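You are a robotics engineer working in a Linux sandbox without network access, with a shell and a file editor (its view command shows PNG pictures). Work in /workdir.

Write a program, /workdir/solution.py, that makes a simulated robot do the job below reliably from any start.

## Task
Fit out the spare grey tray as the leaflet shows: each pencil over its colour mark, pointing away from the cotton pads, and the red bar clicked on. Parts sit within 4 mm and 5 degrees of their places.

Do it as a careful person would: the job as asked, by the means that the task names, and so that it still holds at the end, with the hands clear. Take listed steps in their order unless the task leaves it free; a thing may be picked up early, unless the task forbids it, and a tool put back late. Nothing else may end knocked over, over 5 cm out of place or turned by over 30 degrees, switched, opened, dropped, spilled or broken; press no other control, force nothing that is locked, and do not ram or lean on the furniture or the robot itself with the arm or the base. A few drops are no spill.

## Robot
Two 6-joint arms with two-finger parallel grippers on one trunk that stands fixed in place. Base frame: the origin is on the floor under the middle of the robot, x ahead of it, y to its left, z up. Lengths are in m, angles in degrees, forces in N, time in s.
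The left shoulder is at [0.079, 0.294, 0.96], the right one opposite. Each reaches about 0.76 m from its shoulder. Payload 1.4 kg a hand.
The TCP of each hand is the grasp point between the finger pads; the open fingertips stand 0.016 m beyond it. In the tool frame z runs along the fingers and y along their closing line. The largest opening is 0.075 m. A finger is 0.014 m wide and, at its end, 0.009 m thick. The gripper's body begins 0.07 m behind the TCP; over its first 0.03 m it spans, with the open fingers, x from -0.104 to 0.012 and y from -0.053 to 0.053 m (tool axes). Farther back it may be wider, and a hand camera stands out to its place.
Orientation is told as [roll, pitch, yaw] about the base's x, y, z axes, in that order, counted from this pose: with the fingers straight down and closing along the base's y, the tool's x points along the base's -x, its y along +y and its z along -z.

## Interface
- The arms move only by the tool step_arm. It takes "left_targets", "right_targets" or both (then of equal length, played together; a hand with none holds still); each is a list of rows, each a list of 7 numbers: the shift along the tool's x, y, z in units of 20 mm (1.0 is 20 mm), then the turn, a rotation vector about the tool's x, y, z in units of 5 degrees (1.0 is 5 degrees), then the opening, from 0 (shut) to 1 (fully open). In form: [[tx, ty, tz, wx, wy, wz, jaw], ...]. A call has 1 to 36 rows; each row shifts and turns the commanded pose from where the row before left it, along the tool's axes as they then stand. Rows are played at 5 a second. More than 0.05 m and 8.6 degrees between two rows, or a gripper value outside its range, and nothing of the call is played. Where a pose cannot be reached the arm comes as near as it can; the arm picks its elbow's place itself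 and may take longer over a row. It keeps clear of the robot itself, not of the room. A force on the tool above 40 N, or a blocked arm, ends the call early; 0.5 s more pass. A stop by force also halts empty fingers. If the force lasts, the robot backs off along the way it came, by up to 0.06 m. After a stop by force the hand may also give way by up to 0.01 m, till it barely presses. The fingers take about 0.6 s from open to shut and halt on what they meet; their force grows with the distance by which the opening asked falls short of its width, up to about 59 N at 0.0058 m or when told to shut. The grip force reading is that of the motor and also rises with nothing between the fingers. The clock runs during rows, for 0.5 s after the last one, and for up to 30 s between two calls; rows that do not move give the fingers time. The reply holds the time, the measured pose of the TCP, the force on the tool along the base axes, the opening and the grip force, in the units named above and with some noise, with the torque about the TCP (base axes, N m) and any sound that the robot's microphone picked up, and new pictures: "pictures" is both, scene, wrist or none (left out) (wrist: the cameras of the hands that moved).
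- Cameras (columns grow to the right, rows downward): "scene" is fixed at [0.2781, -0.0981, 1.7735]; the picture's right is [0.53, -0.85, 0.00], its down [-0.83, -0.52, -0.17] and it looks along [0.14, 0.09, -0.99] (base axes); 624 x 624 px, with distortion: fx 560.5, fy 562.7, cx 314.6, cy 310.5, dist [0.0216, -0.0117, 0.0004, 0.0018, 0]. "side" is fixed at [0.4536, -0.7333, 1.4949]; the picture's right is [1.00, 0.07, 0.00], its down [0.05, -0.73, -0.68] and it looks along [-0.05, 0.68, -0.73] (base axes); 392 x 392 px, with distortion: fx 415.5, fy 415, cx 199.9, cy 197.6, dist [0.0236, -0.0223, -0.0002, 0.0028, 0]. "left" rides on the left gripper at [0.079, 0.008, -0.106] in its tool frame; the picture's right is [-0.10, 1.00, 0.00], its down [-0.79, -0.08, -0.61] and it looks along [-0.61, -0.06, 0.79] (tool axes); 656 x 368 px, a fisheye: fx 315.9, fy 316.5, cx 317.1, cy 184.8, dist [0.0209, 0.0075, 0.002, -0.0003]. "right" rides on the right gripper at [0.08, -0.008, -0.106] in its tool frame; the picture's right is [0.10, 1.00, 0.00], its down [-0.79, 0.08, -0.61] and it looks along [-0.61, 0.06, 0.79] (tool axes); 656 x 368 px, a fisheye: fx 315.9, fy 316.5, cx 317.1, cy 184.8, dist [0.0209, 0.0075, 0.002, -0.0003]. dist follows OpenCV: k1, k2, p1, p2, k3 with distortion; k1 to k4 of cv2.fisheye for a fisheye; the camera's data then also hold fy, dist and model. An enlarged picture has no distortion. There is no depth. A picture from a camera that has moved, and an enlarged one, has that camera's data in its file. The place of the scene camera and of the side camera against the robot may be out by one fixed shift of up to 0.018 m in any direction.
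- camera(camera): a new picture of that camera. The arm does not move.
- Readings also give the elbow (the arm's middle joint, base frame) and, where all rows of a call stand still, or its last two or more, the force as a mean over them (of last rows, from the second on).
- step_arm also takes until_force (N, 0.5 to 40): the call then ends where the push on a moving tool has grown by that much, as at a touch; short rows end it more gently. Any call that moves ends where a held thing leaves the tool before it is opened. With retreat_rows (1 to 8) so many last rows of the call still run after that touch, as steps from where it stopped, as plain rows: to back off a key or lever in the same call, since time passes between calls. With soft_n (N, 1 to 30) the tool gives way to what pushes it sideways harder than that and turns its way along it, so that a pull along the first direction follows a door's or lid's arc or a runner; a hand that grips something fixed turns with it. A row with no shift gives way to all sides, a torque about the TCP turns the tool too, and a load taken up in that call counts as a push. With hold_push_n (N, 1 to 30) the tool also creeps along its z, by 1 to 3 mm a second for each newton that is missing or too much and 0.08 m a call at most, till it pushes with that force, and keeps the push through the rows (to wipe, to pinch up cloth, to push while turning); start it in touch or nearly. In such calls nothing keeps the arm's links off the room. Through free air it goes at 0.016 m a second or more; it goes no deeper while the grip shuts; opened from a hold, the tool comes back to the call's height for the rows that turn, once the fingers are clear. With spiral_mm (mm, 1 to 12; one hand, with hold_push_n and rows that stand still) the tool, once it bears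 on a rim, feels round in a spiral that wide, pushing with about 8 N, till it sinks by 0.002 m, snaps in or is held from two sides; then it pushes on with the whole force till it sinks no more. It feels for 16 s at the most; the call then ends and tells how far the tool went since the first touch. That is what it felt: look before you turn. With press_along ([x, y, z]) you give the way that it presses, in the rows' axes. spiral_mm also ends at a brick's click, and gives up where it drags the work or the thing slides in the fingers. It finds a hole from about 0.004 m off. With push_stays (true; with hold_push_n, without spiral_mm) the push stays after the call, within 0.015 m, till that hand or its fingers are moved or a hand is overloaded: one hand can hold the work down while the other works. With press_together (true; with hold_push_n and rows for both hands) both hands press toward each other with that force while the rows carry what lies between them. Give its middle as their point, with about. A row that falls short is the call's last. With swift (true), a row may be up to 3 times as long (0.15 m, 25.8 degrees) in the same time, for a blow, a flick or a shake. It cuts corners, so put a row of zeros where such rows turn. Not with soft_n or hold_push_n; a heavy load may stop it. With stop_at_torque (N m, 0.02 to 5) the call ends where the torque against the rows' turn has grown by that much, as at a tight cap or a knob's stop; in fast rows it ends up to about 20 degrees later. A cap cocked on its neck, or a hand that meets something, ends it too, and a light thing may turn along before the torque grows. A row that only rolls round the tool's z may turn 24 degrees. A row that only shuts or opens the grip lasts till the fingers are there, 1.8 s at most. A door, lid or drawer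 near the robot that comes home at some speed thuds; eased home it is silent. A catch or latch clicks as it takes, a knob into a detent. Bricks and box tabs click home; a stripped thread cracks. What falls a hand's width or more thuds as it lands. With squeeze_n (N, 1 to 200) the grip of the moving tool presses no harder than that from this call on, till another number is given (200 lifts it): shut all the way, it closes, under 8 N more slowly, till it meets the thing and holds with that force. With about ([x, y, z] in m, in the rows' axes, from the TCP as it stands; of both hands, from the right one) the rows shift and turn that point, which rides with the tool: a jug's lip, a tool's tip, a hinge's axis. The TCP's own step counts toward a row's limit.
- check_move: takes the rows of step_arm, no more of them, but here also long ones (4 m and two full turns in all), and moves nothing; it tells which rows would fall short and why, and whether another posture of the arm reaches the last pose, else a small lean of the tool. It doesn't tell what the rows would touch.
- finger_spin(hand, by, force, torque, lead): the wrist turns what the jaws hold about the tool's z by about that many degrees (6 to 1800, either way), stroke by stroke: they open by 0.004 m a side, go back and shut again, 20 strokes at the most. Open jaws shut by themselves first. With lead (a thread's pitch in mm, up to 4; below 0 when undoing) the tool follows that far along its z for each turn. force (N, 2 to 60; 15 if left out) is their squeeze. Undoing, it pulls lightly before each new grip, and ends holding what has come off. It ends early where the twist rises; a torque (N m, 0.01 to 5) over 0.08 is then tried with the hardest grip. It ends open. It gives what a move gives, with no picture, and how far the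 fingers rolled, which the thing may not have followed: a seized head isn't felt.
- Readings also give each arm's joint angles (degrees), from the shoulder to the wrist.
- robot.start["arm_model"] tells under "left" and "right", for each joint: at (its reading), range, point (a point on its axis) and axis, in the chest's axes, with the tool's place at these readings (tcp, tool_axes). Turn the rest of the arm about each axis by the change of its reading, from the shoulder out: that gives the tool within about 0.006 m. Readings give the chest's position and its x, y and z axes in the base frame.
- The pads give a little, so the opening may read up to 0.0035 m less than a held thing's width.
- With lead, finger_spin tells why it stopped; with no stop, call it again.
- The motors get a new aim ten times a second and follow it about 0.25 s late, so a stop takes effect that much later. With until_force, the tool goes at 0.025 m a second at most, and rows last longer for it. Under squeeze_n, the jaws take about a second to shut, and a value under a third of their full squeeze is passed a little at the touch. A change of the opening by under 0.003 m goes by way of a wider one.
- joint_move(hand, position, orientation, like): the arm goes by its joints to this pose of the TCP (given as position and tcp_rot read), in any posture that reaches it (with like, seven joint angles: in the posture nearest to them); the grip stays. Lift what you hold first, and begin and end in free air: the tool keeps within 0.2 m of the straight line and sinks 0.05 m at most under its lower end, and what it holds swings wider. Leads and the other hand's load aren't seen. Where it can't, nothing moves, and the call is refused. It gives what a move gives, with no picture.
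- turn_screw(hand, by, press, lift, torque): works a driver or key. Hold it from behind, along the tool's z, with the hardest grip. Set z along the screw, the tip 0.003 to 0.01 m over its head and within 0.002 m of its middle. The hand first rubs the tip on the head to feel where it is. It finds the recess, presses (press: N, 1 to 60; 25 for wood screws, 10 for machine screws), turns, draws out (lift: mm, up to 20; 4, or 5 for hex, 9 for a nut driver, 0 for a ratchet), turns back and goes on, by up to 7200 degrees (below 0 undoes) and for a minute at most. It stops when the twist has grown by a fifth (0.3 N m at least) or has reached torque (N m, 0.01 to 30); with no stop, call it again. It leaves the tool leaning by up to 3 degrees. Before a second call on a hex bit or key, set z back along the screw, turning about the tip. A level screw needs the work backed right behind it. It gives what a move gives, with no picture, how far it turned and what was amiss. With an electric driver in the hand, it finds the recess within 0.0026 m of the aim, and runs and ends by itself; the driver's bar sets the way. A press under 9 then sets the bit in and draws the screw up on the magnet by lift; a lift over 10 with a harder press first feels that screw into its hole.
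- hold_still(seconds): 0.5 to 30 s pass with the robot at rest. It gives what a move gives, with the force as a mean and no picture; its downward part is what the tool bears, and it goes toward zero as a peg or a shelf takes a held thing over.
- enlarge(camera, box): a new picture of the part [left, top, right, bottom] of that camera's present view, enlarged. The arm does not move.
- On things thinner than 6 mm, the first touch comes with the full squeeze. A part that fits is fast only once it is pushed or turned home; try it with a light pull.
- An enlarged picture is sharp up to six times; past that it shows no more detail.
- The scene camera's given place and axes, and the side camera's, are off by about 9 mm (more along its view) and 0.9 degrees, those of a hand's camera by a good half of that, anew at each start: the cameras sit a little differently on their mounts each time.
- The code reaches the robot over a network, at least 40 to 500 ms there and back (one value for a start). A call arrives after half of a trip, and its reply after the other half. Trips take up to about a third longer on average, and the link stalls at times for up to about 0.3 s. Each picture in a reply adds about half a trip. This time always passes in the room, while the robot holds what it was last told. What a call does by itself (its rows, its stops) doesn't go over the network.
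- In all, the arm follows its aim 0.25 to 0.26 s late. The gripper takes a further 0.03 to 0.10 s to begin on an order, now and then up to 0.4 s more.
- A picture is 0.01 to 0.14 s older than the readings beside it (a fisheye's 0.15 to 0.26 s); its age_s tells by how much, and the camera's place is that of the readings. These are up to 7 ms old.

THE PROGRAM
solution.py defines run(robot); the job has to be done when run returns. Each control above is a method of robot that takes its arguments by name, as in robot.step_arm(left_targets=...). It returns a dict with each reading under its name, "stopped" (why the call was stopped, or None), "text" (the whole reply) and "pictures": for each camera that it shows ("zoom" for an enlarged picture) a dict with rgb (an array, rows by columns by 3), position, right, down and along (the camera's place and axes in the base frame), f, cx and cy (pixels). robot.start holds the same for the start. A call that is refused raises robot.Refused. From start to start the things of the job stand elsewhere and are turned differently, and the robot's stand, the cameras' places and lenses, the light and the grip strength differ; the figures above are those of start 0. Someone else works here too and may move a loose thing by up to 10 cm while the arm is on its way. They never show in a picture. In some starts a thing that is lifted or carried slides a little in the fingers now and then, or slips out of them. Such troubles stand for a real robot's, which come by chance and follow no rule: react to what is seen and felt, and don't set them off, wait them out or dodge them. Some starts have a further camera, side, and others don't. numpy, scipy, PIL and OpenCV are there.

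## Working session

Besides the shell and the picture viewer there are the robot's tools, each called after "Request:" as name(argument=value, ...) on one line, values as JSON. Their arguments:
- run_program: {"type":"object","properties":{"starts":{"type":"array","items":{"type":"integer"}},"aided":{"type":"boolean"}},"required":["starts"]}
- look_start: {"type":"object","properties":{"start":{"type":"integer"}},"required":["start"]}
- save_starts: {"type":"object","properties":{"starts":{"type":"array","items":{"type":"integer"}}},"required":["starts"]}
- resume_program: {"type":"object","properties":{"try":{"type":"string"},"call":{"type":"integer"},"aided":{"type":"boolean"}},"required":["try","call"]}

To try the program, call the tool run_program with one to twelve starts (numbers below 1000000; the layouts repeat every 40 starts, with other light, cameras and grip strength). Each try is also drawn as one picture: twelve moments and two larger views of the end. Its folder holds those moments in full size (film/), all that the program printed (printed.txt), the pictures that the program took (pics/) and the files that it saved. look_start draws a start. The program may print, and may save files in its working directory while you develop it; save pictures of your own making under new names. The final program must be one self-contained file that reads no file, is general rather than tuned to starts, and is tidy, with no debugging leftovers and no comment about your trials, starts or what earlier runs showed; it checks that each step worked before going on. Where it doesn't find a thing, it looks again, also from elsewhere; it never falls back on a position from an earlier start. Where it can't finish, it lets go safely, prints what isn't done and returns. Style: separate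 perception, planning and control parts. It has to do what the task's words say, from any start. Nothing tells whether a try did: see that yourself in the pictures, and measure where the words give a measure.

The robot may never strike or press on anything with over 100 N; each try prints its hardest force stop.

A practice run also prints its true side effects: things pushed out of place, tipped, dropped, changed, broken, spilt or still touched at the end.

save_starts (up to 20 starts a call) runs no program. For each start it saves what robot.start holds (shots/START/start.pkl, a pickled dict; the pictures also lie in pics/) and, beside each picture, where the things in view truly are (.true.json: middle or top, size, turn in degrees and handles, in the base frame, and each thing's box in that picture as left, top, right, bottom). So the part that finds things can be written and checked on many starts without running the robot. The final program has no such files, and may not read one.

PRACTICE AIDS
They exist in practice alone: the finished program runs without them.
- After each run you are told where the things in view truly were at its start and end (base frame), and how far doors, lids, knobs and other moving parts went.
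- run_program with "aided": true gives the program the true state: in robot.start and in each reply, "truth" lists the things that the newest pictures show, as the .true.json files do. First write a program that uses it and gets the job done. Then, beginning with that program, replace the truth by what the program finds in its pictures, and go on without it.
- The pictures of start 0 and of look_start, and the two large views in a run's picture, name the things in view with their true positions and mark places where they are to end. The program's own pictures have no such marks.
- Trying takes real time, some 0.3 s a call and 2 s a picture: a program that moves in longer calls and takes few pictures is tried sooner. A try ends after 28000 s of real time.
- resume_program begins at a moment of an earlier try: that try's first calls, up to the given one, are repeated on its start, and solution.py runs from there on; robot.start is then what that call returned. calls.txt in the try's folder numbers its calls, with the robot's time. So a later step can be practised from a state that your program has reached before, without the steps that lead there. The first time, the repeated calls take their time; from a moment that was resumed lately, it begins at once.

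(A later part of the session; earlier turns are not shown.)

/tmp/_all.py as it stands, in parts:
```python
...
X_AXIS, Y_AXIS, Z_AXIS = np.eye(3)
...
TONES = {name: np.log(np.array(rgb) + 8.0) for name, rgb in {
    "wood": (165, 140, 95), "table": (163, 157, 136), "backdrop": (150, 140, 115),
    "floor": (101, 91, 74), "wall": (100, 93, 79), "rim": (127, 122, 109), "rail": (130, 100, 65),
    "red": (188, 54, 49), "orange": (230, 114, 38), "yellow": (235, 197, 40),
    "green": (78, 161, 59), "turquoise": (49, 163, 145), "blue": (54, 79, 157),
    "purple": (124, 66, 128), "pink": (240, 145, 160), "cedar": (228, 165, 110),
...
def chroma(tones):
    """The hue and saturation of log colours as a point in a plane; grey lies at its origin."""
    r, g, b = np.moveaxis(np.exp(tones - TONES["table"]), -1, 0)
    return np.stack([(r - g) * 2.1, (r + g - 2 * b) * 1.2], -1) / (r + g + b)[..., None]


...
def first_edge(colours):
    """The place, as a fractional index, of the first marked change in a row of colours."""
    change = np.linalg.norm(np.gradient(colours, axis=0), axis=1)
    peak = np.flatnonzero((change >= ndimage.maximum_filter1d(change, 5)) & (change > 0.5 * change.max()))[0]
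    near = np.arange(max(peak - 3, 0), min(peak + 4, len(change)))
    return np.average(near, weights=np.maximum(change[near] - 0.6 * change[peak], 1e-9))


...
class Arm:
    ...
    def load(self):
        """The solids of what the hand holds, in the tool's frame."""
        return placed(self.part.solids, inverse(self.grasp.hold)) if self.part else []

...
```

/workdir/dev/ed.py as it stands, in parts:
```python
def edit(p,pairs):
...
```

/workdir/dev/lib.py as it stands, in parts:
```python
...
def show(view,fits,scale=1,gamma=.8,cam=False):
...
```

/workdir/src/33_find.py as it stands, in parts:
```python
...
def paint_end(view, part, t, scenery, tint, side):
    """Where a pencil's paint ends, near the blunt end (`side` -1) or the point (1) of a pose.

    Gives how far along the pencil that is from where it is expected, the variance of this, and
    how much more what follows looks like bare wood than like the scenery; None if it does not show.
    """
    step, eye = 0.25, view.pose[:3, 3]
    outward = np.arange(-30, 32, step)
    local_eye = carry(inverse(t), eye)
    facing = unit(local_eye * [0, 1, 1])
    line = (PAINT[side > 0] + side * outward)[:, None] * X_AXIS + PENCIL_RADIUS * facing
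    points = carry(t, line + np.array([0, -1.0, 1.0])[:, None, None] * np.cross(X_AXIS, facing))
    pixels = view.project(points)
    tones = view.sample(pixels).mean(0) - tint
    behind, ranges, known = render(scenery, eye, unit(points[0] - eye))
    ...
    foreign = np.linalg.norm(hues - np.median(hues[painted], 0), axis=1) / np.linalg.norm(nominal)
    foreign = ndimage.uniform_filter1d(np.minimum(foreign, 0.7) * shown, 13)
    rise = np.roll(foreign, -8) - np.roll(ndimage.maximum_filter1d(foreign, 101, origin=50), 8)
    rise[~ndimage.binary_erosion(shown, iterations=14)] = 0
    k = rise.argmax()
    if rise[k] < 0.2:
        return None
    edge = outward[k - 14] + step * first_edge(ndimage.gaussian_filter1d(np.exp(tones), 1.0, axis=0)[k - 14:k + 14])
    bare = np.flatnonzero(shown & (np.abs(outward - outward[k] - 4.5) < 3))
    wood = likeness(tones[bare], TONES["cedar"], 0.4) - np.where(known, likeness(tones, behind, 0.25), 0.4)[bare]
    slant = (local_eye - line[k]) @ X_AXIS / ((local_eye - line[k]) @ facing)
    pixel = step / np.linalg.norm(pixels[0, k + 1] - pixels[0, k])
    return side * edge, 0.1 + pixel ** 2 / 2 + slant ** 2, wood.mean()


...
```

```bash
cd /workdir; ls -la /tmp/p1.pkl /tmp/p2.pkl; cat > dev/q4.py <<'E'
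exec(open('/workdir/dev/lib.py').read())
R=pickle.load(open('/tmp/p1.pkl','rb'))+pickle.load(open('/tmp/p2.pkl','rb'))
step=0.25; outward=np.arange(-30,32,step)
def end(colour,side,E,mode):
    tones,shown,line,local_eye,facing,pixels=(E[k] for k in('tones','shown','line','local_eye','facing','pixels'))
    hues, nominal = chroma(tones), chroma(TONES[colour])
    painted = shown & (outward < 0) & (np.linalg.norm(hues - nominal, axis=1) < 0.5 * np.linalg.norm(nominal))
    if painted.sum() < 16: return None
    foreign = np.linalg.norm(hues - np.median(hues[painted], 0), axis=1) / np.linalg.norm(nominal)
    s0=(local_eye - line[120]) @ X_AXIS / ((local_eye - line[120]) @ facing)
    foreign=np.minimum(foreign,0.7)*shown
    if mode>=2 and side<0 and s0<0: foreign=ndimage.grey_closing(foreign,int(-s0*5/step)+1)
    if mode>=1: foreign=ndimage.grey_opening(foreign,OPEN)
    foreign = ndimage.uniform_filter1d(foreign, 13)
    rise = np.roll(foreign, -8) - np.roll(ndimage.maximum_filter1d(foreign, 101, origin=50), 8)
    rise[~ndimage.binary_erosion(shown, iterations=14)] = 0
    k = rise.argmax()
    if rise[k] < 0.2: return None
    edge = outward[k - 14] + step * first_edge(ndimage.gaussian_filter1d(np.exp(tones), 1.0, axis=0)[k - 14:k + 14])
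    return side*edge, s0*side
OPEN=25
if __name__=='__main__':
  for mode in (0,1,2):
    print('mode',mode)
    rows=[(r['tag'],side,*e,r['true'],r['run'],r['n'],r['colour']) for r in R for side in(-1,1) for e in [end(r['colour'],side,r['ends'][side],mode)] if e]
    for tag in('track','in_hand','in_place'):
        for side in(-1,1):
            t=''
            for lo,hi in((-9,-1.5),(-1.5,-.7),(-.7,0),(0,.25),(.25,.5),(.5,9)):
                q=np.array([x[2]-x[4] for x in rows if x[0]==tag and x[1]==side and lo<=x[3]<hi])
                t+=' | %3d %4.1f %3.1f %2d'%(len(q),np.median(q),1.48*np.median(abs(q-np.median(q))),(abs(q)>3.5).sum()) if len(q) else ' |                '
            print('%-8s %2d'%(tag,side),t)
  print([(x[0],x[1],round(x[2]-x[4],1),round(x[3],1),*x[5:]) for x in rows if abs(x[2]-x[4])>3.5 and x[3]>-1.5])
E
python dev/q4.py 2>&1 | sed 's/np.float64//g'
```

```text
-rw-r--r-- 1 agent agent 25599851 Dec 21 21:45 /tmp/p1.pkl
-rw-r--r-- 1 agent agent 30438131 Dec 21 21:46 /tmp/p2.pkl
mode 0
track    -1  |   6 -0.3 0.4  0 |  13  0.2 0.5  0 |   5 -1.7 0.0  0 |  67  0.4 1.2  0 |  45  0.5 1.0  0 |   4  0.2 1.3  0
track     1  |  11  2.9 1.1  3 | 119  1.3 1.2  5 |   5 -0.1 0.1  0 |   8  1.3 0.6  1 |   7  0.6 0.5  0 |   5  1.2 0.2  0
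in_hand  -1  |                 |                 |                 | 140  0.4 0.6  2 | 111  0.4 0.8  0 |  27 -0.3 1.1  1
in_hand   1  |   2  0.9 0.5  0 |                 |                 |                 |   7  0.5 1.3  3 |  16 -0.5 1.5  0
in_place -1  |                 |  95  0.2 0.5  0 | 166  0.2 0.5  1 |  70  0.5 0.4  0 |  11  0.6 0.8  0 |                
in_place  1  |   5 -0.1 0.5  0 | 142  0.2 0.7  3 | 136  0.5 0.6  7 |  60  0.6 0.6  0 |   8  0.6 0.3  0 |                
mode 1
track    -1  |   6 -0.3 0.4  0 |  10  0.1 0.9  0 |   5 -1.7 0.0  0 |  44  0.4 1.3  0 |  21  1.0 0.7  0 |   3 -0.4 0.7  0
track     1  |  11  2.9 1.1  3 | 100  1.3 1.3  5 |   5 -0.1 0.1  0 |  10  1.4 0.3  1 |   8  0.7 0.5  0 |   5  1.2 0.2  0
in_hand  -1  |                 |                 |                 | 124  0.5 0.5  2 | 100  0.4 0.8  0 |  25 -0.4 1.3  1
in_hand   1  |   2  0.9 0.5  0 |                 |                 |                 |   7  0.5 1.3  3 |  16 -0.5 1.5  0
in_place -1  |                 |  89  0.2 0.5  0 | 137  0.2 0.5  1 |  21  0.4 0.5  0 |                 |                
in_place  1  |   5 -0.1 0.5  0 | 137  0.2 0.7  3 | 129  0.5 0.6  7 |  53  0.7 0.6  0 |   8  0.6 0.3  0 |                
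mode 2
track    -1  |   6 -0.3 0.4  0 |  10  0.1 0.9  0 |   5 -1.7 0.0  0 |  44  0.4 1.3  0 |  21  1.0 0.7  0 |   3 -0.4 0.7  0
track     1  |  11  2.9 1.1  3 | 100  1.3 1.3  5 |   5 -0.1 0.1  0 |  10  1.4 0.3  1 |   8  0.7 0.5  0 |   5  1.2 0.2  0
in_hand  -1  |                 |                 |                 | 124  0.5 0.5  2 |  99  0.4 0.8  0 |  24 -0.1 1.1  0
in_hand   1  |   2  0.9 0.5  0 |                 |                 |                 |   7  0.5 1.3  3 |  16 -0.5 1.5  0
in_place -1  |                 |  89  0.2 0.5  0 | 137  0.2 0.5  1 |  21  0.4 0.5  0 |                 |                
in_place  1  |   5 -0.1 0.5  0 | 137  0.2 0.7  3 | 129  0.5 0.6  7 |  53  0.7 0.6  0 |   8  0.6 0.3  0 |                
[('in_place', 1, (4.5), (-0.3), '036s25', 520, 'red'), ('in_place', 1, (4.7), (-0.3), '036s25', 598, 'red'), ('in_place', 1, (4.5), (-0.3), '036s25', 616, 'red'), ('in_place', 1, (4.4), (-0.3), '036s25', 632, 'red'), ('in_place', 1, (4.5), (-0.3), '036s25', 648, 'red'), ('in_place', 1, (4.4), (-0.3), '036s25', 664, 'red'), ('in_place', 1, (4.6), (-0.3), '036s25', 680, 'red'), ('track', 1, (3.6), (-1.1), '036s14', 277, 'green'), ('track', 1, (3.9), (-1.4), '036s14', 296, 'yellow'), ('track', 1, (4.4), (-1.4), '034s12', 241, 'red'), ('in_place', 1, (11.8), (-1.2), '029s5', 173, 'purple'), ('in_place', 1, (9.2), (-0.8), '029s5', 175, 'purple'), ('in_place', 1, (9.3), (-0.8), '029s5', 177, 'purple'), ('track', 1, (13.6), (-1.4), '029s5', 179, 'purple'), ('in_hand', 1, (17.3), (0.3), '029s12', 279, 'orange'), ('in_hand', -1, (18.5), (0.2), '029s12', 281, 'orange'), ('in_hand', 1, (16.1), (0.3), '029s12', 283, 'orange'), ('in_hand', -1, (19.7), (0.2), '029s12', 285, 'orange'), ('in_hand', 1, (15.3), (0.3), '029s12', 287, 'orange'), ('track', 1, (17.3), (0.1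), '029s12', 297, 'orange'), ('track', 1, (3.7), (-1.4), '029s12', 343, 'red'), ('in_place', -1, (3.9), (-0.7), '029s12', 544, 'purple')]
```

```bash
cd /workdir; python - <<'E'
s=open('dev/q4.py').read()
s=s.replace("    foreign=np.minimum(foreign,0.7)*shown\n","    foreign=np.where(shown,np.minimum(foreign,0.7),0.7)\n").replace("uniform_filter1d(foreign, 13)","uniform_filter1d(foreign*shown, 13)").replace("for mode in (0,1,2)","for mode in (2,)")
s+="""
  for r in R:
    if r['run']=='036s25' and r['n'] in(505,511,520) or r['run']=='032s26' and r['colour']=='red' or r['run']=='029s5' and r['colour']=='red' and r['tag']=='in_hand': print(r['run'],r['n'],r['tag'],round(r['true'],1),[[(lambda e:e and np.round(e,1))(end(r['colour'],side,r['ends'][side],m)) for m in (0,2)] for side in(-1,1)])
"""
open('dev/q4.py','w').write(s)
E
python dev/q4.py 2>&1 | sed 's/np.float64//g;s/array//g' | cut -c1-260
```

```text
mode 2
track    -1  |   6 -0.3 0.4  0 |  13  0.2 0.5  0 |   5 -1.7 0.0  0 |  68  0.4 1.3  0 |  49  0.5 1.0  0 |   4  0.2 1.3  0
track     1  |  11  2.9 1.1  3 | 120  1.3 1.2  5 |   5 -0.1 0.1  0 |  10  1.4 0.3  1 |   8  0.7 0.5  0 |   5  1.2 0.2  0
in_hand  -1  |                 |                 |                 | 140  0.4 0.6  2 | 118  0.4 0.8  0 |  26 -0.2 1.1  0
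in_hand   1  |   2  0.9 0.5  0 |                 |                 |                 |   7  0.5 1.3  3 |  16 -0.5 1.5  0
in_place -1  |                 |  95  0.2 0.5  0 | 166  0.2 0.5  1 |  72  0.5 0.4  0 |  13  0.6 0.8  0 |                
in_place  1  |   5 -0.1 0.5  0 | 142  0.2 0.7  3 | 137  0.5 0.7  8 |  61  0.7 0.6  0 |   8  0.6 0.3  0 |                
[('in_place', 1, (4.5), (-0.3), '036s25', 520, 'red'), ('in_place', 1, (4.7), (-0.3), '036s25', 598, 'red'), ('in_place', 1, (4.5), (-0.3), '036s25', 616, 'red'), ('in_place', 1, (4.4), (-0.3), '036s25', 632, 'red'), ('in_place', 1, (4.5), (-0.3), '036s25', 64
036s25 505 in_hand -3.2 [[([-5.8,  0.9]), ([-2.6,  0.9])], [None, None]]
036s25 511 in_hand 0.2 [[([-5.6,  1. ]), ([-1.8,  1. ])], [None, None]]
036s25 520 in_place 8.3 [[([10. , -0.5]), ([10. , -0.5])], [([-0.5, -0.3]), ([12.8, -0.3])]]
032s26 293 track -2.7 [[None, None], [([ 0.9, -2. ]), ([ 0.9, -2. ])]]
032s26 301 in_hand -2.8 [[([-5.7,  0.8]), ([-5.7,  0.8])], [None, None]]
032s26 304 in_hand 0.5 [[([-0.4,  0.8]), ([0.2, 0.8])], [None, None]]
032s26 311 in_place 1.2 [[None, None], [([-0.3, -1.6]), ([-0.3, -1.6])]]
032s26 387 in_place 2.0 [[([ 1.9, -0.6]), ([ 1.9, -0.6])], [None, None]]
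032s26 411 in_place 2.0 [[([ 1.8, -0.6]), ([ 1.8, -0.6])], [None, None]]
029s5 309 in_hand -2.4 [[([-4.9,  0.8]), ([-0.7,  0.8])], [None, None]]
029s5 312 in_hand -0.7 [[([-1.6,  0.8]), ([-1.5,  0.8])], [None, None]]
```

```bash
cd /workdir; cp dev/q4.py dev/q5.py; python - <<'E'
s=open('dev/q5.py').read()
s=s.replace("    k = rise.argmax()\n","    k = rise.argmax()\n    if mode>=2: k=(rise>=ndimage.maximum_filter1d(rise,13).clip(max(0.2,0.5*rise.max()))).argmax()\n")
open('dev/q5.py','w').write(s)
E
python dev/q5.py 2>&1 | sed 's/np.float64//g;s/array//g' | cut -c1-260; python - <<'E'
exec(open('/workdir/dev/lib.py').read())
R=pickle.load(open('/tmp/p2.pkl','rb'))
r=[r for r in R if r['run']=='032s26' and r['n']==301][0]; E=r['ends'][-1]
h=chroma(E['tones']); n=chroma(TONES['red']); print(np.round(np.linalg.norm(h-np.median(h[40:100],0),axis=1)/np.linalg.norm(n),2)[110:165]); print(np.exp(E['tones'][120:150:2]).round())
E
```

```text
mode 2
track    -1  |   6 -0.3 0.4  0 |  13  0.2 0.5  0 |   5 -1.7 0.0  0 |  68  0.4 1.3  0 |  49  0.5 1.0  0 |   4  0.2 1.3  0
track     1  |  11  2.9 1.1  3 | 120  1.3 1.2  5 |   5 -0.1 0.1  0 |  10  1.4 0.3  1 |   8  0.7 0.5  0 |   5  1.2 0.2  0
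in_hand  -1  |                 |                 |                 | 140  0.4 0.6  2 | 118  0.4 0.8  0 |  26 -0.2 1.1  0
in_hand   1  |   2  0.9 0.5  0 |                 |                 |                 |   7  0.4 0.3  0 |  16 -0.5 1.5  0
in_place -1  |                 |  95  0.2 0.5  0 | 166  0.2 0.5  1 |  72  0.5 0.4  0 |  13  0.6 0.8  0 |                
in_place  1  |   5 -0.1 0.5  0 | 142  0.2 0.7  3 | 137  0.5 0.6  7 |  61  0.7 0.6  0 |   8  0.6 0.3  0 |                
[('in_place', 1, (4.5), (-0.3), '036s25', 520, 'red'), ('in_place', 1, (4.7), (-0.3), '036s25', 598, 'red'), ('in_place', 1, (4.5), (-0.3), '036s25', 616, 'red'), ('in_place', 1, (4.4), (-0.3), '036s25', 632, 'red'), ('in_place', 1, (4.5), (-0.3), '036s25', 64
036s25 505 in_hand -3.2 [[([-5.8,  0.9]), ([-2.6,  0.9])], [None, None]]
036s25 511 in_hand 0.2 [[([-5.6,  1. ]), ([-1.8,  1. ])], [None, None]]
036s25 520 in_place 8.3 [[([10. , -0.5]), ([10. , -0.5])], [([-0.5, -0.3]), ([12.8, -0.3])]]
032s26 293 track -2.7 [[None, None], [([ 0.9, -2. ]), ([ 0.9, -2. ])]]
032s26 301 in_hand -2.8 [[([-5.7,  0.8]), ([-5.7,  0.8])], [None, None]]
032s26 304 in_hand 0.5 [[([-0.4,  0.8]), ([0.2, 0.8])], [None, None]]
032s26 311 in_place 1.2 [[None, None], [([-0.3, -1.6]), ([-0.3, -1.6])]]
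032s26 387 in_place 2.0 [[([ 1.9, -0.6]), ([ 1.9, -0.6])], [None, None]]
032s26 411 in_place 2.0 [[([ 1.8, -0.6]), ([ 1.8, -0.6])], [None, None]]
029s5 309 in_hand -2.4 [[([-4.9,  0.8]), ([-0.7,  0.8])], [None, None]]
029s5 312 in_hand -0.7 [[([-1.6,  0.8]), ([-1.5,  0.8])], [None, None]]
[0.02 0.   0.   0.01 0.02 0.02 0.01 0.   0.01 0.03 0.05 0.06 0.05 0.05 0.11 0.24 0.37 0.48 0.5  0.43 0.29 0.16 0.09 0.1  0.11 0.11 0.1  0.1  0.19 0.38 0.53 0.63 0.72
 0.81 0.87 0.89 0.9  0.9  0.9  0.9  0.9  0.9  0.9  0.91 0.91 0.91 0.9  0.9  0.91 0.91 0.91 0.91 0.91 0.91 0.91]
[[180.  51.  49.]
 [174.  52.  46.]
 [157.  57.  44.]
 [137.  70.  47.]
 [115.  68.  44.]
 [ 99.  46.  30.]
 [104.  35.  27.]
 [107.  32.  26.]
 [106.  32.  25.]
 [104.  43.  29.]
 [113.  69.  46.]
 [119.  88.  60.]
 [154. 132.  98.]
 [165. 146. 109.]
 [163. 145. 107.]]
```

```bash
cd /workdir; sed -i 's/\[k - 14:k + 14\]/[k - 14:k + 8]/' dev/q5.py; python dev/q5.py 2>&1 | sed 's/np.float64//g;s/array//g' | cut -c1-200 | grep -v "^\[("
```

```text
mode 2
track    -1  |   6 -0.3 0.4  0 |  13  0.2 0.5  0 |   5 -1.7 0.0  0 |  68  0.4 1.2  0 |  49  0.5 1.0  0 |   4  0.2 1.3  0
track     1  |  11  2.8 1.2  3 | 120  1.3 1.3  5 |   5 -0.1 0.1  0 |  10  1.4 0.3  1 |   8  0.7 0.5  0 |   5  1.2 0.3  0
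in_hand  -1  |                 |                 |                 | 140  0.4 0.6  2 | 118  0.4 0.8  0 |  26 -0.1 1.1  0
in_hand   1  |   2  0.9 0.5  0 |                 |                 |                 |   7  0.4 0.3  0 |  16 -0.5 1.5  0
in_place -1  |                 |  95  0.2 0.5  0 | 166  0.2 0.5  1 |  72  0.5 0.4  0 |  13  0.7 0.7  0 |                
in_place  1  |   5 -0.0 0.1  0 | 142  0.2 0.7  3 | 137  0.5 0.6  7 |  61  0.5 0.6  0 |   8  0.6 0.3  0 |                
036s25 505 in_hand -3.2 [[([-5.8,  0.9]), ([-2.6,  0.9])], [None, None]]
036s25 511 in_hand 0.2 [[([-5.6,  1. ]), ([-1.8,  1. ])], [None, None]]
036s25 520 in_place 8.3 [[([10. , -0.5]), ([10. , -0.5])], [([-0.5, -0.3]), ([12.8, -0.3])]]
032s26 293 track -2.7 [[None, None], [([ 0.9, -2. ]), ([ 0.9, -2. ])]]
032s26 301 in_hand -2.8 [[([-5.7,  0.8]), ([-1.5,  0.8])], [None, None]]
032s26 304 in_hand 0.5 [[([-0.4,  0.8]), ([0.2, 0.8])], [None, None]]
032s26 311 in_place 1.2 [[None, None], [([-0.3, -1.6]), ([-0.3, -1.6])]]
032s26 387 in_place 2.0 [[([ 1.9, -0.6]), ([ 1.9, -0.6])], [None, None]]
032s26 411 in_place 2.0 [[([ 1.8, -0.6]), ([ 1.8, -0.6])], [None, None]]
029s5 309 in_hand -2.4 [[([-4.9,  0.8]), ([-0.7,  0.8])], [None, None]]
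029s5 312 in_hand -0.7 [[([-1.6,  0.8]), ([-1.5,  0.8])], [None, None]]
```

```bash
cd /workdir; cat > /tmp/e.py <<'E'
exec(open('dev/ed.py').read())
edit('src/33_find.py',[
(('    foreign = np.linalg.norm(hues - np.median(hues[painted], 0), axis=1)','    bare = np.flatnonzero('),
'''    slant = (local_eye - line[len(line) // 2]) @ X_AXIS / ((local_eye - line[0]) @ facing)
    foreign = np.linalg.norm(hues - np.median(hues[painted], 0), axis=1) / np.linalg.norm(nominal)
    core, glint = 5 * max(-slant, 0) * (side < 0), 6
    foreign = ndimage.grey_closing(np.where(shown, np.minimum(foreign, 0.7), 0.7), int(core / step) + 1)
    foreign = ndimage.uniform_filter1d(ndimage.grey_opening(foreign, int(glint / step) + 1) * shown, 13)
    rise = np.roll(foreign, -8) - np.roll(ndimage.maximum_filter1d(foreign, 101, origin=50), 8)
    rise[~ndimage.binary_erosion(shown, iterations=14)] = 0
    if rise.max() < 0.2:
        return None
    k = (rise >= ndimage.maximum_filter1d(rise, 13).clip(max(0.2, rise.max() / 2))).argmax()
    edge = outward[k - 14] + step * first_edge(ndimage.gaussian_filter1d(np.exp(tones), 1.0, axis=0)[k - 14:k + 8])
'''),
('''    slant = (local_eye - line[k]) @ X_AXIS / ((local_eye - line[k]) @ facing)
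''',''),
('''how much more what follows looks like bare wood than like the scenery; None if it does not show.
''','''how much more what follows looks like bare wood than like the scenery; None if it does not show.
    Glints on the paint, and the coloured core in the blunt end's face, are passed over.
'''),
])
E
cat dev/ed.py; python /tmp/e.py; sed -n 40,82p src/33_find.py; sed -n 60,152p runs/036_start25/out.txt | cut -c1-135
```

```text
def edit(p,pairs):
    p='/workdir/'+p; s=open(p).read()
    for a,b in pairs:
        if isinstance(a,tuple):
            i=s.index(a[0]); j=s.index(a[1],i) if a[1] else len(s); s=s[:i]+b+s[j:]
        else:
            assert s.count(a)==1,(p,a,s.count(a)); s=s.replace(a,b)
    open(p,'w').write(s)
    """Where a pencil's paint ends, near the blunt end (`side` -1) or the point (1) of a pose.

    Gives how far along the pencil that is from where it is expected, the variance of this, and
    how much more what follows looks like bare wood than like the scenery; None if it does not show.
    Glints on the paint, and the coloured core in the blunt end's face, are passed over.
    """
    step, eye = 0.25, view.pose[:3, 3]
    outward = np.arange(-30, 32, step)
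    local_eye = carry(inverse(t), eye)
    facing = unit(local_eye * [0, 1, 1])
    line = (PAINT[side > 0] + side * outward)[:, None] * X_AXIS + PENCIL_RADIUS * facing
    points = carry(t, line + np.array([0, -1.0, 1.0])[:, None, None] * np.cross(X_AXIS, facing))
    pixels = view.project(points)
    tones = view.sample(pixels).mean(0) - tint
    behind, ranges, known = render(scenery, eye, unit(points[0] - eye))
    shown = view.shows(pixels[0]) & (ranges > np.linalg.norm(points[0] - eye, axis=1) - 1)
    hues, nominal = chroma(tones), chroma(TONES[part.material])
    painted = shown & (outward < 0) & (np.linalg.norm(hues - nominal, axis=1) < 0.5 * np.linalg.norm(nominal))
    if painted.sum() < 16:
        return None
    slant = (local_eye - line[len(line) // 2]) @ X_AXIS / ((local_eye - line[0]) @ facing)
    foreign = np.linalg.norm(hues - np.median(hues[painted], 0), axis=1) / np.linalg.norm(nominal)
    core, glint = 5 * max(-slant, 0) * (side < 0), 6
    foreign = ndimage.grey_closing(np.where(shown, np.minimum(foreign, 0.7), 0.7), int(core / step) + 1)
    foreign = ndimage.uniform_filter1d(ndimage.grey_opening(foreign, int(glint / step) + 1) * shown, 13)
    rise = np.roll(foreign, -8) - np.roll(ndimage.maximum_filter1d(foreign, 101, origin=50), 8)
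    rise[~ndimage.binary_erosion(shown, iterations=14)] = 0
    if rise.max() < 0.2:
        return None
    k = (rise >= ndimage.maximum_filter1d(rise, 13).clip(max(0.2, rise.max() / 2))).argmax()
    edge = outward[k - 14] + step * first_edge(ndimage.gaussian_filter1d(np.exp(tones), 1.0, axis=0)[k - 14:k + 8])
    bare = np.flatnonzero(shown & (np.abs(outward - outward[k] - 4.5) < 3))
    wood = likeness(tones[bare], TONES["cedar"], 0.4) - np.where(known, likeness(tones, behind, 0.25), 0.4)[bare]
    pixel = step / np.linalg.norm(pixels[0, k + 1] - pixels[0, k])
    return side * edge, 0.1 + pixel ** 2 / 2 + slant ** 2, wood.mean()


def along_paint(view, part, t, scenery, tint, held):
    """The motion along a pencil, and end for end unless it is held, that fits a pose to its paint; None if unseen."""
    ends = {side: paint_end(view, part, t, scenery, tint, side) for side in (-1, 1)}
    rows = [(side, *end) for side, end in ends.items() if end]
    if not rows:
        return None
[81 176] ===== first pencil rest r270 (408.4 -94.9 747.6) (418.8 -94.0 746.6)
[81 176]   plan 4.3 l tip(-0.0 4.6 2.5) z(-0.0 -8.5 5.3) w0.0 DRAG (-180.0 210.0 0.0)39 swing (0.0 -0.0 -0.0)
[83 211]  look l 0.89 388  (1.4 3.5 -0.7) open 75.0
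[83 211]   track first pencil rest sh 1.00 n 74 g 0.77 d (0.5 -0.5 0.9 0.2 0.2 0.3)   TRUE-est (0.2 0.7 0.1) tilt 90 h6
[83 211]   plan 4.6 l tip(-0.0 4.6 2.5) z(-0.0 -8.5 5.3) w0.0 DRAG (-180.0 210.0 0.0)39 swing (-0.0 -0.0 -0.0)
[84 224]    jaw 0.0 -> 0.0 0.1 (-0.7 0.7 -1.9)
[86 226]    creep (1.7 0.3 3.8 0.1 -0.5 0.2) F (-3.0 0.8 1.7)
[87 229]     push (685.8 157.2 762.7) (32.7 1.3 -100.0) (-2.9 0.9 3.2)
[88 230]     push (693.3 174.0 762.4) (33.4 1.6 -100.0) (-3.5 -0.2 3.0)
[89 232]     push (699.7 192.7 762.5) (35.8 1.4 -100.8) (3.6 -2.8 2.3)
[90 233]     push (694.8 200.0 762.5) (36.4 1.6 -100.6) (4.4 -2.9 2.7)
[91 234]     push (692.6 215.3 761.6) (36.7 1.5 -101.0) (2.1 -1.9 1.6)
[92 236]     push (693.5 240.0 761.2) (36.9 1.7 -100.9) (2.9 -0.9 2.5)
[93 237]     push (692.5 258.0 761.2) (37.3 1.9 -101.1) (3.4 -0.8 3.3)
[94 238]     push (692.4 279.7 761.1) (37.4 2.1 -101.1) (3.4 -2.2 3.1)
[95 239]     push (686.7 303.0 755.3) (35.7 2.0 -100.9) (2.1 -0.2 3.0)
[96 240]     push (686.9 306.6 754.9) (35.2 0.9 -102.2) (-2.4 -3.5 2.8)
[97 242]     push (687.9 312.9 754.9) (34.3 0.1 -102.7) (-4.4 -2.6 3.5)
[98 243]     push (690.5 343.1 754.9) (34.0 -0.2 -102.5) (-4.2 -2.5 2.7)
[99 244]     push (689.3 350.5 755.0) (35.0 0.4 -103.4) (0.2 -3.7 5.1)
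[100 245]     push (686.6 355.6 754.8) (36.3 0.3 -104.3) (2.6 -3.5 3.1)
[101 247]     push (666.6 377.8 754.4) (37.2 1.1 -103.5) (4.0 -3.9 2.6)
[102 248]     push (664.8 377.8 754.4) (38.0 1.8 -103.2) (4.8 -0.9 1.6)
[103 249]     push (663.5 377.1 753.8) (38.3 2.9 -102.1) (1.2 0.1 4.3)
[104 250]     push (646.2 375.1 754.0) (39.2 4.1 -100.7) (5.1 0.0 1.9)
[105 251]     push (643.1 372.7 754.0) (39.4 5.0 -99.7) (4.0 1.8 2.4)
[106 252]     push (629.0 368.4 753.7) (41.0 5.7 -99.2) (4.6 2.4 3.1)
[107 254]     push (605.9 365.7 753.2) (41.8 5.7 -99.1) (5.8 0.9 2.3)
[108 255]     push (584.8 364.1 753.1) (42.3 5.8 -99.2) (5.8 0.6 2.4)
[109 256]     push (564.9 364.4 752.4) (42.6 6.1 -99.6) (4.5 0.0 3.8)
[110 258]     push (545.9 365.1 751.8) (43.2 5.9 -100.4) (4.8 -0.3 2.9)
[111 259]     push (524.1 368.2 751.4) (43.7 5.9 -101.0) (5.0 -0.8 3.4)
[112 260]     push (503.4 370.3 749.9) (44.0 6.0 -101.2) (5.2 -0.2 3.6)
[113 261]    press 2 (-175.5 210.5 -8.2 2.8 -14.8 -1.9) None ''
[114 263]    creep (-0.4 -0.1 0.3 -0.0 0.1 -0.0) F (1.1 0.2 -1.0)
[116 266]   plan 16.0 l tip(0.0 -2.6 0.0) z(0.0 -10.0 0.0) w17.6 open 34 swing (0.0 0.0 -0.0)
[118 294]  look l 1.00 57  (0.1 1.0 0.3) open 74.5
[118 294]   track first pencil rest sh 1.00 n 50 g 0.73 d (-5.1 -14.6 -5.2 90.5 -0.4 0.7)  WIDE TRUE-est (2.1 -0.7 -0.6) tilt 90 h6
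[118 294]   plan 2.8 l tip(1.3 4.6 2.2) z(2.6 -8.5 4.6) w0.0 DRAG (-190.0 80.0 0.0)27 swing (0.0 -0.0 -0.0)
[120 333]  look l 0.77 234  (-1.0 2.0 -0.5) open 74.5
[120 333]   track first pencil rest sh 1.00 n 71 g 0.75 d (-0.6 -0.5 1.6 0.0 -0.8 -0.8)   TRUE-est (0.7 0.2 -0.1) tilt 90 h6
[120 333]   plan 3.1 l tip(1.3 4.6 2.2) z(2.6 -8.5 4.6) w0.0 DRAG (-200.0 90.0 0.0)28 swing (0.0 -0.0 0.0)
[121 344]    jaw 0.0 -> 0.0 24.4 (-0.8 0.5 -0.5)
[123 347]    creep (1.6 -1.1 3.2 -0.3 -0.2 -0.1) F (0.1 0.6 -0.2)
[124 350]     push (704.5 275.8 760.4) (-31.5 -1.1 105.9) (-4.6 -0.2 2.7)
[125 351]     push (709.2 287.9 760.7) (-33.2 0.1 105.4) (2.7 -2.1 3.4)
[126 352]     push (707.3 295.2 760.7) (-34.6 0.9 105.3) (6.1 -0.7 1.8)
[127 353]     push (701.4 316.6 760.2) (-34.6 0.9 105.2) (3.0 -0.9 2.6)
[128 354]     push (699.5 337.1 759.9) (-34.5 0.9 105.0) (0.0 -1.8 3.1)
[129 356]     push (694.6 351.9 760.0) (-34.9 1.4 104.4) (3.2 -2.0 3.3)
[130 357]     push (672.4 368.0 754.1) (-35.1 1.3 104.3) (4.9 -1.6 1.1)
[131 358]     push (657.7 372.5 753.5) (-36.8 1.1 104.7) (4.1 -1.1 2.5)
[132 360]     push (654.7 372.4 752.9) (-37.8 0.9 104.9) (4.9 -0.3 1.5)
[133 361]     push (637.5 372.0 752.4) (-39.6 0.7 105.5) (5.9 -1.4 2.1)
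[134 363]     push (615.8 369.4 751.8) (-40.6 0.6 105.7) (5.0 -0.6 3.4)
[135 364]     push (593.9 368.0 751.6) (-41.1 0.5 105.8) (4.7 -0.4 2.5)
[136 365]     push (572.8 368.3 751.3) (-41.7 0.6 105.8) (4.7 -0.3 2.4)
[137 366]     push (553.6 369.2 751.1) (-42.2 0.7 105.8) (5.5 0.1 3.9)
[138 368]     push (532.1 368.6 750.7) (-42.5 0.6 105.8) (5.0 0.4 4.1)
[139 369]     push (512.2 368.9 750.4) (-42.8 0.6 105.9) (5.9 -0.4 3.9)
[140 370]     push (501.5 368.5 749.9) (-43.1 0.6 106.0) (5.3 0.0 3.0)
[141 371]    press 2 (-196.9 90.2 -7.0 1.8 -13.8 -0.2) None ''
[142 373]    creep (0.9 0.3 0.7 0.1 -0.2 -0.0) F (0.3 0.8 -0.3)
[144 376]   plan 16.0 l tip(0.0 -2.6 0.0) z(0.0 -10.0 0.0) w17.6 open 34 swing (0.0 0.0 0.0)
[146 412]  look l 1.00 65  (-0.4 0.7 -0.0) open 75.1
[146 412]   track first pencil rest sh 0.23 n 7 g 0.19 d (-0.7 -6.2 -5.9 -90.0 0.8 -1.3) UNSURE WIDE TRUE-est (-19.3 -23.8 0.1) tilt 90
[146 412]   plan 2.4 l tip(1.3 4.6 2.2) z(2.6 -8.5 4.6) w0.0 DRAG (-170.0 40.0 0.0)19 swing (0.0 -0.0 -0.0)
[148 446]  look l 0.93 95  (-1.0 0.6 -1.2) open 75.1
[148 446]   track first pencil rest sh 0.81 n 50 g 0.55 d (30.0 -2.1 1.8 0.1 2.5 1.8)   TRUE-est (4.8 14.4 0.1) tilt 90 h6
[148 446]   plan 3.3 l tip(1.1 4.9 2.0) z(3.2 -7.7 5.6) w0.0 DRAG (-180.0 20.0 0.0)20 swing (0.0 -0.0 0.0)
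[150 455]  look l 1.00 36  (-0.1 -0.5 -0.4) open 75.1
[150 455]   track first pencil rest sh 1.00 n 69 g 0.76 d (15.9 0.1 0.1 0.1 0.2 0.2)   TRUE-est (0.4 -0.9 0.1) tilt 90 h6
[150 455]   plan 3.4 l tip(1.1 4.9 2.0) z(3.2 -7.7 5.6) w0.0 DRAG (-190.0 10.0 0.0)20 swing (-0.0 -0.0 -0.0)
[151 468]    jaw 0.0 -> 0.1 12.6 (-1.5 0.4 -1.5)
[153 471]    creep (2.0 0.0 4.2 0.1 -0.4 -0.0) F (-3.4 0.8 0.8)
[154 474]     push (697.9 354.0 761.5) (40.6 0.6 -75.0) (-2.1 0.5 2.1)
[155 476]     push (686.4 359.5 761.1) (43.8 -0.3 -75.3) (3.3 -1.2 2.7)
[156 477]     push (673.5 364.9 760.8) (44.0 -0.3 -75.4) (3.7 -0.8 2.4)
[157 478]     push (655.5 366.6 760.5) (44.9 -0.4 -75.4) (2.8 -0.5 2.8)
[158 479]     push (634.5 366.9 760.1) (45.2 -0.4 -75.4) (2.9 -1.3 2.7)
[159 480]     push (616.4 367.4 759.5) (46.3 -0.6 -75.4) (4.1 -0.6 2.7)
[160 482]     push (594.2 367.0 759.3) (46.9 -0.7 -75.4) (2.7 -0.5 3.2)
[161 483]     push (574.1 366.4 758.7) (47.3 -0.8 -75.4) (3.4 0.3 3.4)
[162 484]     push (547.4 367.3 753.5) (46.5 -0.4 -74.9) (4.0 0.6 2.9)
[163 486]     push (539.2 365.6 752.7) (48.3 -1.0 -74.9) (5.1 0.8 2.7)
[164 487]     push (516.2 362.2 752.2) (49.3 -1.6 -75.1) (4.4 0.6 2.7)
[165 488]     push (503.8 362.6 752.2) (49.9 -1.6 -75.6) (5.6 0.2 2.2)
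[166 489]    press 2 (-186.7 7.8 -6.2 0.4 -11.6 -0.2) None ''
[167 491]    creep (-0.5 0.2 -0.8 0.0 0.4 0.0) F (0.2 -0.2 -1.9)
[169 494]   plan 16.0 l tip(0.0 -2.6 0.0) z(0.0 -10.0 0.0) w17.6 open 34 swing (-0.0 0.0 0.0)
[171 525]  look l 0.97 75  (0.1 -0.1 0.4) open 75.1
[171 525]   track first pencil rest sh 0.97 n 58 g 0.71 d (-9.0 -1.5 -5.6 90.0 -4.1 -3.7)  WIDE TRUE-est (5.7 14.9 -0.2) tilt 90 h6
[171 525]   plan 16.0 l tip(0.0 -2.6 0.0) z(0.0 -10.0 0.0) w17.6 open 34 swing (0.0 0.0 -0.0)
```

```bash
cd /workdir; sed -n 153,305p runs/036_start25/out.txt | cut -c1-140 | grep -v "^\[[0-9 ]*\]    creep (-\?[01]\.[0-9] -\?[01]\.[0-9] -\?[012]\.[0-9] "
```

```text
[171 525] PRINT first pencil rest: it does not keep still
[171 525]   free_hands
[171 525] ===== first pencil rest r913 (408.9 -96.9 744.3) (418.8 -94.0 746.6)
[171 525]   plan 16.0 l tip(0.0 -2.6 0.0) z(0.0 -10.0 0.0) w17.6 open 34 swing (0.0 0.0 -0.0)
[173 558]  look l 1.00 50  (0.2 1.1 0.2) open 75.1
[173 558]   track first pencil rest sh 0.78 n 63 g 0.53 d (-0.4 0.0 0.5 -0.1 -0.1 0.3)   TRUE-est (5.3 15.5 -0.2) tilt 90 h6
[173 558]   plan 16.0 l tip(0.0 -2.6 0.0) z(0.0 -10.0 0.0) w17.6 open 34 swing (0.0 0.0 -0.0)
[174 592]    jaw 33.6 -> 33.4 0.2 (-0.6 -0.1 -1.2)
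[177 596]    creep (-1.0 -0.5 3.2 -0.0 0.4 0.0) F (-1.8 -1.1 3.8)
[178 598]    jaw 0.0 -> 17.2 22.1 (0.9 -0.0 0.7)
[179 600]    creep (2.0 0.2 1.1 0.0 -0.3 0.0) F (3.5 -0.3 -0.7)
[180 601]   HANDOVER (-60.0 97.0 98.2 45.0 7.9 18.9) r tip(33.0 -0.0 -5.0) z(1.7 -0.0 -9.8) w6.0
[182 607]  look l 0.72 299  MULTI (0.4 0.1 -2.7) open 17.2
[182 607]   in_hand first pencil rest sh 0.80 n 43 g 0.26 d (1.4 -0.3 -0.1 0.0 0.2 0.0)   TRUE-est (15.3 5.1 0.1) tilt 46 h19
[183 612]    jaw 30.0 -> 30.0 0.1 (-1.4 -1.5 1.0)
[187 621]  look r 0.86 418  (0.8 -0.4 -2.8) open 30.0
[187 621]   offered first pencil rest sh 0.89 n 77 g 0.28 d (-0.3 -1.1 0.1 0.5 0.0 -0.4)   TRUE-est (15.3 5.0 0.9) tilt 46 h18
[189 624]  look r 0.85 419  (-0.7 -0.6 -0.8) open 30.0
[189 624]   offered first pencil rest sh 0.93 n 63 g 0.30 d (0.2 -0.1 0.7 0.0 0.0 -0.1)   TRUE-est (14.9 5.5 0.5) tilt 46 h19
[194 632]    jaw 0.0 -> 5.6 25.0 (1.6 0.4 0.8)
[195 633]    jaw 29.6 -> 30.0 0.1 (0.2 -0.7 0.7)
[201 652]  look r 0.85 723  (-1.7 0.7 -0.8) open 5.6
[201 652]   in_hand first pencil rest sh 0.99 n 97 g 0.51 d (-0.3 -0.2 -0.2 0.1 -0.1 0.1)   TRUE-est (17.1 0.4 -0.3) tilt 1 h19
[203 655]  look r 0.86 724  (1.5 -0.4 0.4) open 5.6
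[203 655]   in_hand first pencil rest sh 1.00 n 99 g 0.46 d (-0.3 -0.0 -0.1 -0.0 0.1 -0.0)   TRUE-est (17.7 0.6 -1.6) tilt 7 h33
[204 657]    creep (0.1 0.1 5.6 0.1 -0.3 0.1) F (0.2 0.0 4.1)
[207 660]  look r 0.87 734  (0.6 0.2 0.2) open 5.6
[207 660]   in_hand first pencil rest sh 1.00 n 98 g 0.48 d (-0.2 0.0 0.0 -0.0 0.2 -0.0)   TRUE-est (16.7 0.4 -2.3) tilt 7 h34
[208 662]    creep (-0.4 -0.4 6.1 0.1 -0.1 0.0) F (-0.3 -1.0 4.2)
[211 664]  look r 0.87 729  (-0.0 0.3 -1.8) open 5.6
[211 664]   in_hand first pencil rest sh 1.00 n 99 g 0.48 d (-0.1 0.0 0.1 -0.0 0.2 0.0)   TRUE-est (17.2 0.7 -1.8) tilt 7 h33
[212 667]    creep (-0.2 0.1 4.8 0.1 -0.3 0.1) F (-2.0 -0.3 3.6)
[213 668] PRINT first pencil rest: it does not go down its slots
[213 668]   free_hands
[215 674]   lower (115.0 -50.0 -4.1 -0.0 -0.0 -90.0)
[218 679]    jaw 14.0 -> 14.5 0.3 (-1.3 -0.2 -2.8)
[221 683] ===== first pencil rest r1190 (406.4 -98.9 745.5) (419.3 -97.2 749.8)
[221 683]   plan 0.1 r tip(-15.5 0.0 -5.7) z(0.0 0.0 -10.0) w6.0 open 22 swing (0.0 0.0 0.0)
[223 687]  look r 0.90 273  (1.3 -1.1 0.6) open 75.2
[223 687]   track first pencil rest sh 0.99 n 134 g 0.58 d (17.5 0.6 0.1 0.1 0.1 -0.1)   TRUE-est (-0.3 0.5 0.1) tilt 0 h18
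[223 687]   plan 0.1 r tip(-15.5 0.0 -5.7) z(0.0 0.0 -10.0) w6.0 open 22 swing (0.0 0.0 0.0)
[224 696]    jaw 22.0 -> 21.8 0.1 (0.6 0.4 0.0)
[227 701]    jaw 0.0 -> 5.3 25.1 (-0.2 -0.1 -0.2)
[231 709]  look r 0.86 904  (-0.5 0.5 -0.1) open 5.3
[231 709]   in_hand first pencil rest sh 1.00 n 63 g 0.37 d (0.6 -0.0 0.1 0.1 0.1 0.2)   TRUE-est (0.8 -0.2 0.7) tilt 1 h18
[233 712]  look r 0.80 870  (-1.1 -0.3 -0.5) open 5.3
[233 712]   in_hand first pencil rest sh 1.00 n 63 g 0.32 d (0.0 0.0 0.0 0.0 0.0 0.0)   TRUE-est (0.4 -0.3 0.6) tilt 7 h34
[237 721]    jaw 13.0 -> 13.6 0.1 (0.2 -0.0 -0.3)
[242 730]  look r 0.77 305  (0.3 -0.0 -0.2) open 75.2
[242 730]   in_place first pencil rest sh 1.00 n 56 g 0.28 d (-0.3 -0.6 0.0 0.3 0.0 -0.1)   TRUE-est (0.3 0.6 0.1) tilt 0 h18
[242 730]   SEEN first pencil rest True (-0.3 -0.6 0.0 0.3 0.0 -0.1) TRUE (0.0 0.0 0.1) tilt 0 h18
[242 730] ===== second pencil rest r1257 (406.4 -98.9 745.5) (421.7 -97.4 752.2)
[242 730]   plan 15.8 r tip(2.0 0.0 1.2) z(1.7 -0.0 -9.8) w6.0 open 17 swing (-38.0 -0.0 -0.0)
[244 746]  look r 0.73 182  (0.2 -0.9 0.6) open 75.2
[244 746]   track second pencil rest sh 1.00 n 75 g 0.73 d (0.0 -0.9 0.0 -0.4 0.0 -0.1)   TRUE-est (0.0 0.9 0.1) tilt 0 h18
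[244 746]   plan 15.8 r tip(2.0 0.0 1.2) z(1.7 -0.0 -9.8) w6.0 open 17 swing (-38.0 -0.0 0.0)
[245 761]    jaw 16.9 -> 16.5 0.0 (0.3 -0.5 -0.8)
[248 765]    creep (2.3 0.6 2.4 0.0 -0.7 -0.1) F (5.5 2.2 -1.9)
[251 768]    creep (1.1 1.1 5.1 0.2 -0.4 0.1) F (0.1 -1.0 2.1)
[252 770]    jaw 0.0 -> 4.6 58.2 (2.4 0.9 2.8)
[256 778]  look r 0.86 805  (-0.2 0.7 -0.3) open 4.9
[256 778]   in_hand second pencil rest sh 1.00 n 68 g 0.30 d (0.0 0.2 -0.2 0.0 0.1 1.0)   TRUE-est (-1.2 0.4 -5.7) tilt 1 h20
[258 781]  look r 0.89 760  (-1.3 0.7 0.1) open 4.9
[258 781]   in_hand second pencil rest sh 1.00 n 75 g 0.31 d (-2.3 -0.0 -0.2 -0.1 0.0 -0.0)   TRUE-est (-3.2 0.1 -5.9) tilt 6 h32
[261 788]    creep (3.1 -0.1 -1.8 0.1 -0.6 0.2) F (-1.1 0.3 0.3)
[262 789]    creep (2.3 -0.0 6.5 0.1 -0.8 0.1) F (0.8 -0.3 4.8)
[265 793]  look r 0.89 764  (0.0 1.1 0.4) open 4.9
[265 793]   in_hand second pencil rest sh 1.00 n 74 g 0.29 d (-0.4 -0.0 -0.1 -0.1 0.0 -0.3)   TRUE-est (-3.9 0.3 -6.0) tilt 6 h32
[268 800]    creep (2.9 0.1 -0.5 0.2 -0.6 0.2) F (-1.2 -0.3 1.0)
[269 801]    creep (2.4 -0.1 6.1 0.1 -0.8 0.1) F (2.1 -0.9 5.2)
[272 805]  look r 0.88 758  (-0.7 0.3 -0.4) open 4.9
[272 805]   in_hand second pencil rest sh 1.00 n 69 g 0.25 d (0.1 -0.0 -0.0 -0.1 0.0 -0.2)   TRUE-est (-3.1 -0.5 -6.1) tilt 6 h31
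[273 807]    creep (-2.3 -0.0 0.4 0.0 0.2 0.2) F (-0.9 -0.4 1.2)
[276 812]    creep (3.2 0.4 -0.4 0.2 -0.7 0.2) F (-0.4 -0.3 1.0)
[277 814]    creep (2.6 0.3 5.8 0.2 -0.7 0.1) F (0.3 0.2 5.2)
[278 816] PRINT second pencil rest: it does not go down its slots
[278 816]   free_hands
[280 822]   lower (115.0 25.0 -4.1 0.0 0.0 90.0)
[282 826]    creep (-1.1 -0.2 4.3 0.1 0.4 -0.0) F (0.7 -0.3 3.6)
[283 827]    creep (-0.9 -0.2 4.1 0.1 0.3 -0.0) F (-0.1 -1.1 5.1)
[284 828]    creep (-0.1 0.4 4.6 0.4 0.0 -0.1) F (-0.4 -0.4 5.2)
[285 829]    creep (-0.5 0.2 4.1 0.4 0.1 -0.1) F (-0.2 0.9 2.5)
[286 830]    jaw 14.0 -> 14.1 0.1 (-0.4 0.3 0.0)
[289 835] ===== second pencil rest r1421 (406.4 -98.9 745.5) (422.1 -97.0 753.9)
[289 835]   plan 0.4 r tip(15.5 0.0 -5.7) z(0.0 0.0 -10.0) w6.0 open 22 swing (0.0 0.0 -0.0)
[291 838]  look r 0.82 316  (-0.5 0.1 -0.2) open 75.1
[291 838]   track second pencil rest sh 0.98 n 148 g 0.59 d (0.6 0.1 0.1 -0.1 0.0 -0.4)   TRUE-est (0.6 4.1 0.1) tilt 0 h18
[291 838]   plan 0.4 r tip(15.5 0.0 -5.7) z(0.0 0.0 -10.0) w6.0 open 22 swing (0.0 0.0 -0.0)
[292 846]    jaw 22.0 -> 23.4 0.0 (-0.3 -0.1 -0.7)
[294 848]    creep (-3.3 -0.6 -2.9 -0.1 0.7 -0.2) F (-2.6 -0.9 0.9)
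[296 852]    jaw 0.0 -> 5.3 25.0 (-0.1 0.1 0.1)
[299 856] STOPPED stopped in row 1 (right hand): the held thing left the tool; the commanded pose is now the measured one
[299 856] EXTRA [('stopped in row 1 (right hand)', 'the held thing left the tool; the commanded pose is now the measured one')]
[300 857] PRINT second pencil rest: stopped in row 1 (right hand): the held thing left the tool; the commanded pose is now the measured one
[300 857]   free_hands
[301 858]    jaw 5.3 -> 5.9 0.0 (2.7 0.6 4.5)
[303 861] ===== second pencil rest r1451 (406.4 -98.9 745.5) (421.5 -96.8 754.3)
[303 861]   SEARCH second pencil rest
[312 870] survey scene (398.4 -98.7 744.2 -0.5 0.8 0.2)
[312 870]   located second pencil rest (114.0 -74.8 8.8 0.1 0.3 90.0) False
[315 885]  look r 0.90 434  (0.5 1.5 -0.3) open 75.1
[317 891]  look r 0.88 448  (0.0 2.4 0.0) open 75.1
[317 891]   track second pencil rest sh 1.00 n 58 g 0.24 d (0.6 -0.2 -0.1 -0.3 0.0 -0.0)   TRUE-est (-0.2 -0.8 0.3) tilt 0 h18
[317 891]   STUDY second pencil rest True (113.9 -74.9 9.1 -1.1 -0.7 89.9) TRUE-est (0.1 -0.1 -0.1) tilt 0 h18
[317 891]   plan 0.4 r tip(-15.5 0.0 -5.7) z(0.0 0.0 -10.0) w6.0 open 22 swing (0.0 0.0 0.0)
[319 898]  look r 0.87 391  (0.2 -1.0 -0.0) open 75.1
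[319 898]   track second pencil rest sh 1.00 n 144 g 0.51 d (-0.1 -0.6 0.1 0.1 0.1 0.0)   TRUE-est (-0.5 -0.0 -0.2) tilt 0 h18
[319 898]   plan 0.4 r tip(-15.5 0.0 -5.7) z(0.0 0.0 -10.0) w6.0 open 22 swing (0.0 0.0 0.0)
[320 905]    jaw 22.0 -> 25.8 0.0 (0.9 0.8 -0.6)
[325 912]    jaw 0.0 -> 5.1 25.0 (1.6 0.5 1.6)
[329 920]  look r 0.87 852  (-0.8 0.5 -0.2) open 5.4
[329 920]   in_hand second pencil rest sh 1.00 n 63 g 0.30 d (0.2 -0.0 -0.0 0.1 -0.0 0.3)   TRUE-est (1.6 -0.2 -1.1) tilt 1 h18
[331 923]  look r 0.85 854  (0.5 0.7 0.2) open 5.4
[331 923]   in_hand second pencil rest sh 1.00 n 49 g 0.24 d (0.4 0.0 0.1 0.0 0.0 0.0)   TRUE-est (0.5 -0.3 -1.5) tilt 7 h35
[336 932]    jaw 13.0 -> 13.4 0.1 (0.5 0.2 -0.4)
[341 942]  look r 0.86 355  (1.1 0.3 -0.9) open 74.8
[341 942]   in_place second pencil rest sh 1.00 n 58 g 0.29 d (-0.5 0.0 0.0 -0.4 -0.0 -0.2)   TRUE-est (0.5 -0.0 0.1) tilt 0 h18
[341 942]   SEEN second pencil rest True (-0.5 0.0 0.0 -0.4 -0.0 -0.2) TRUE (0.0 0.0 0.1) tilt 0 h18
```

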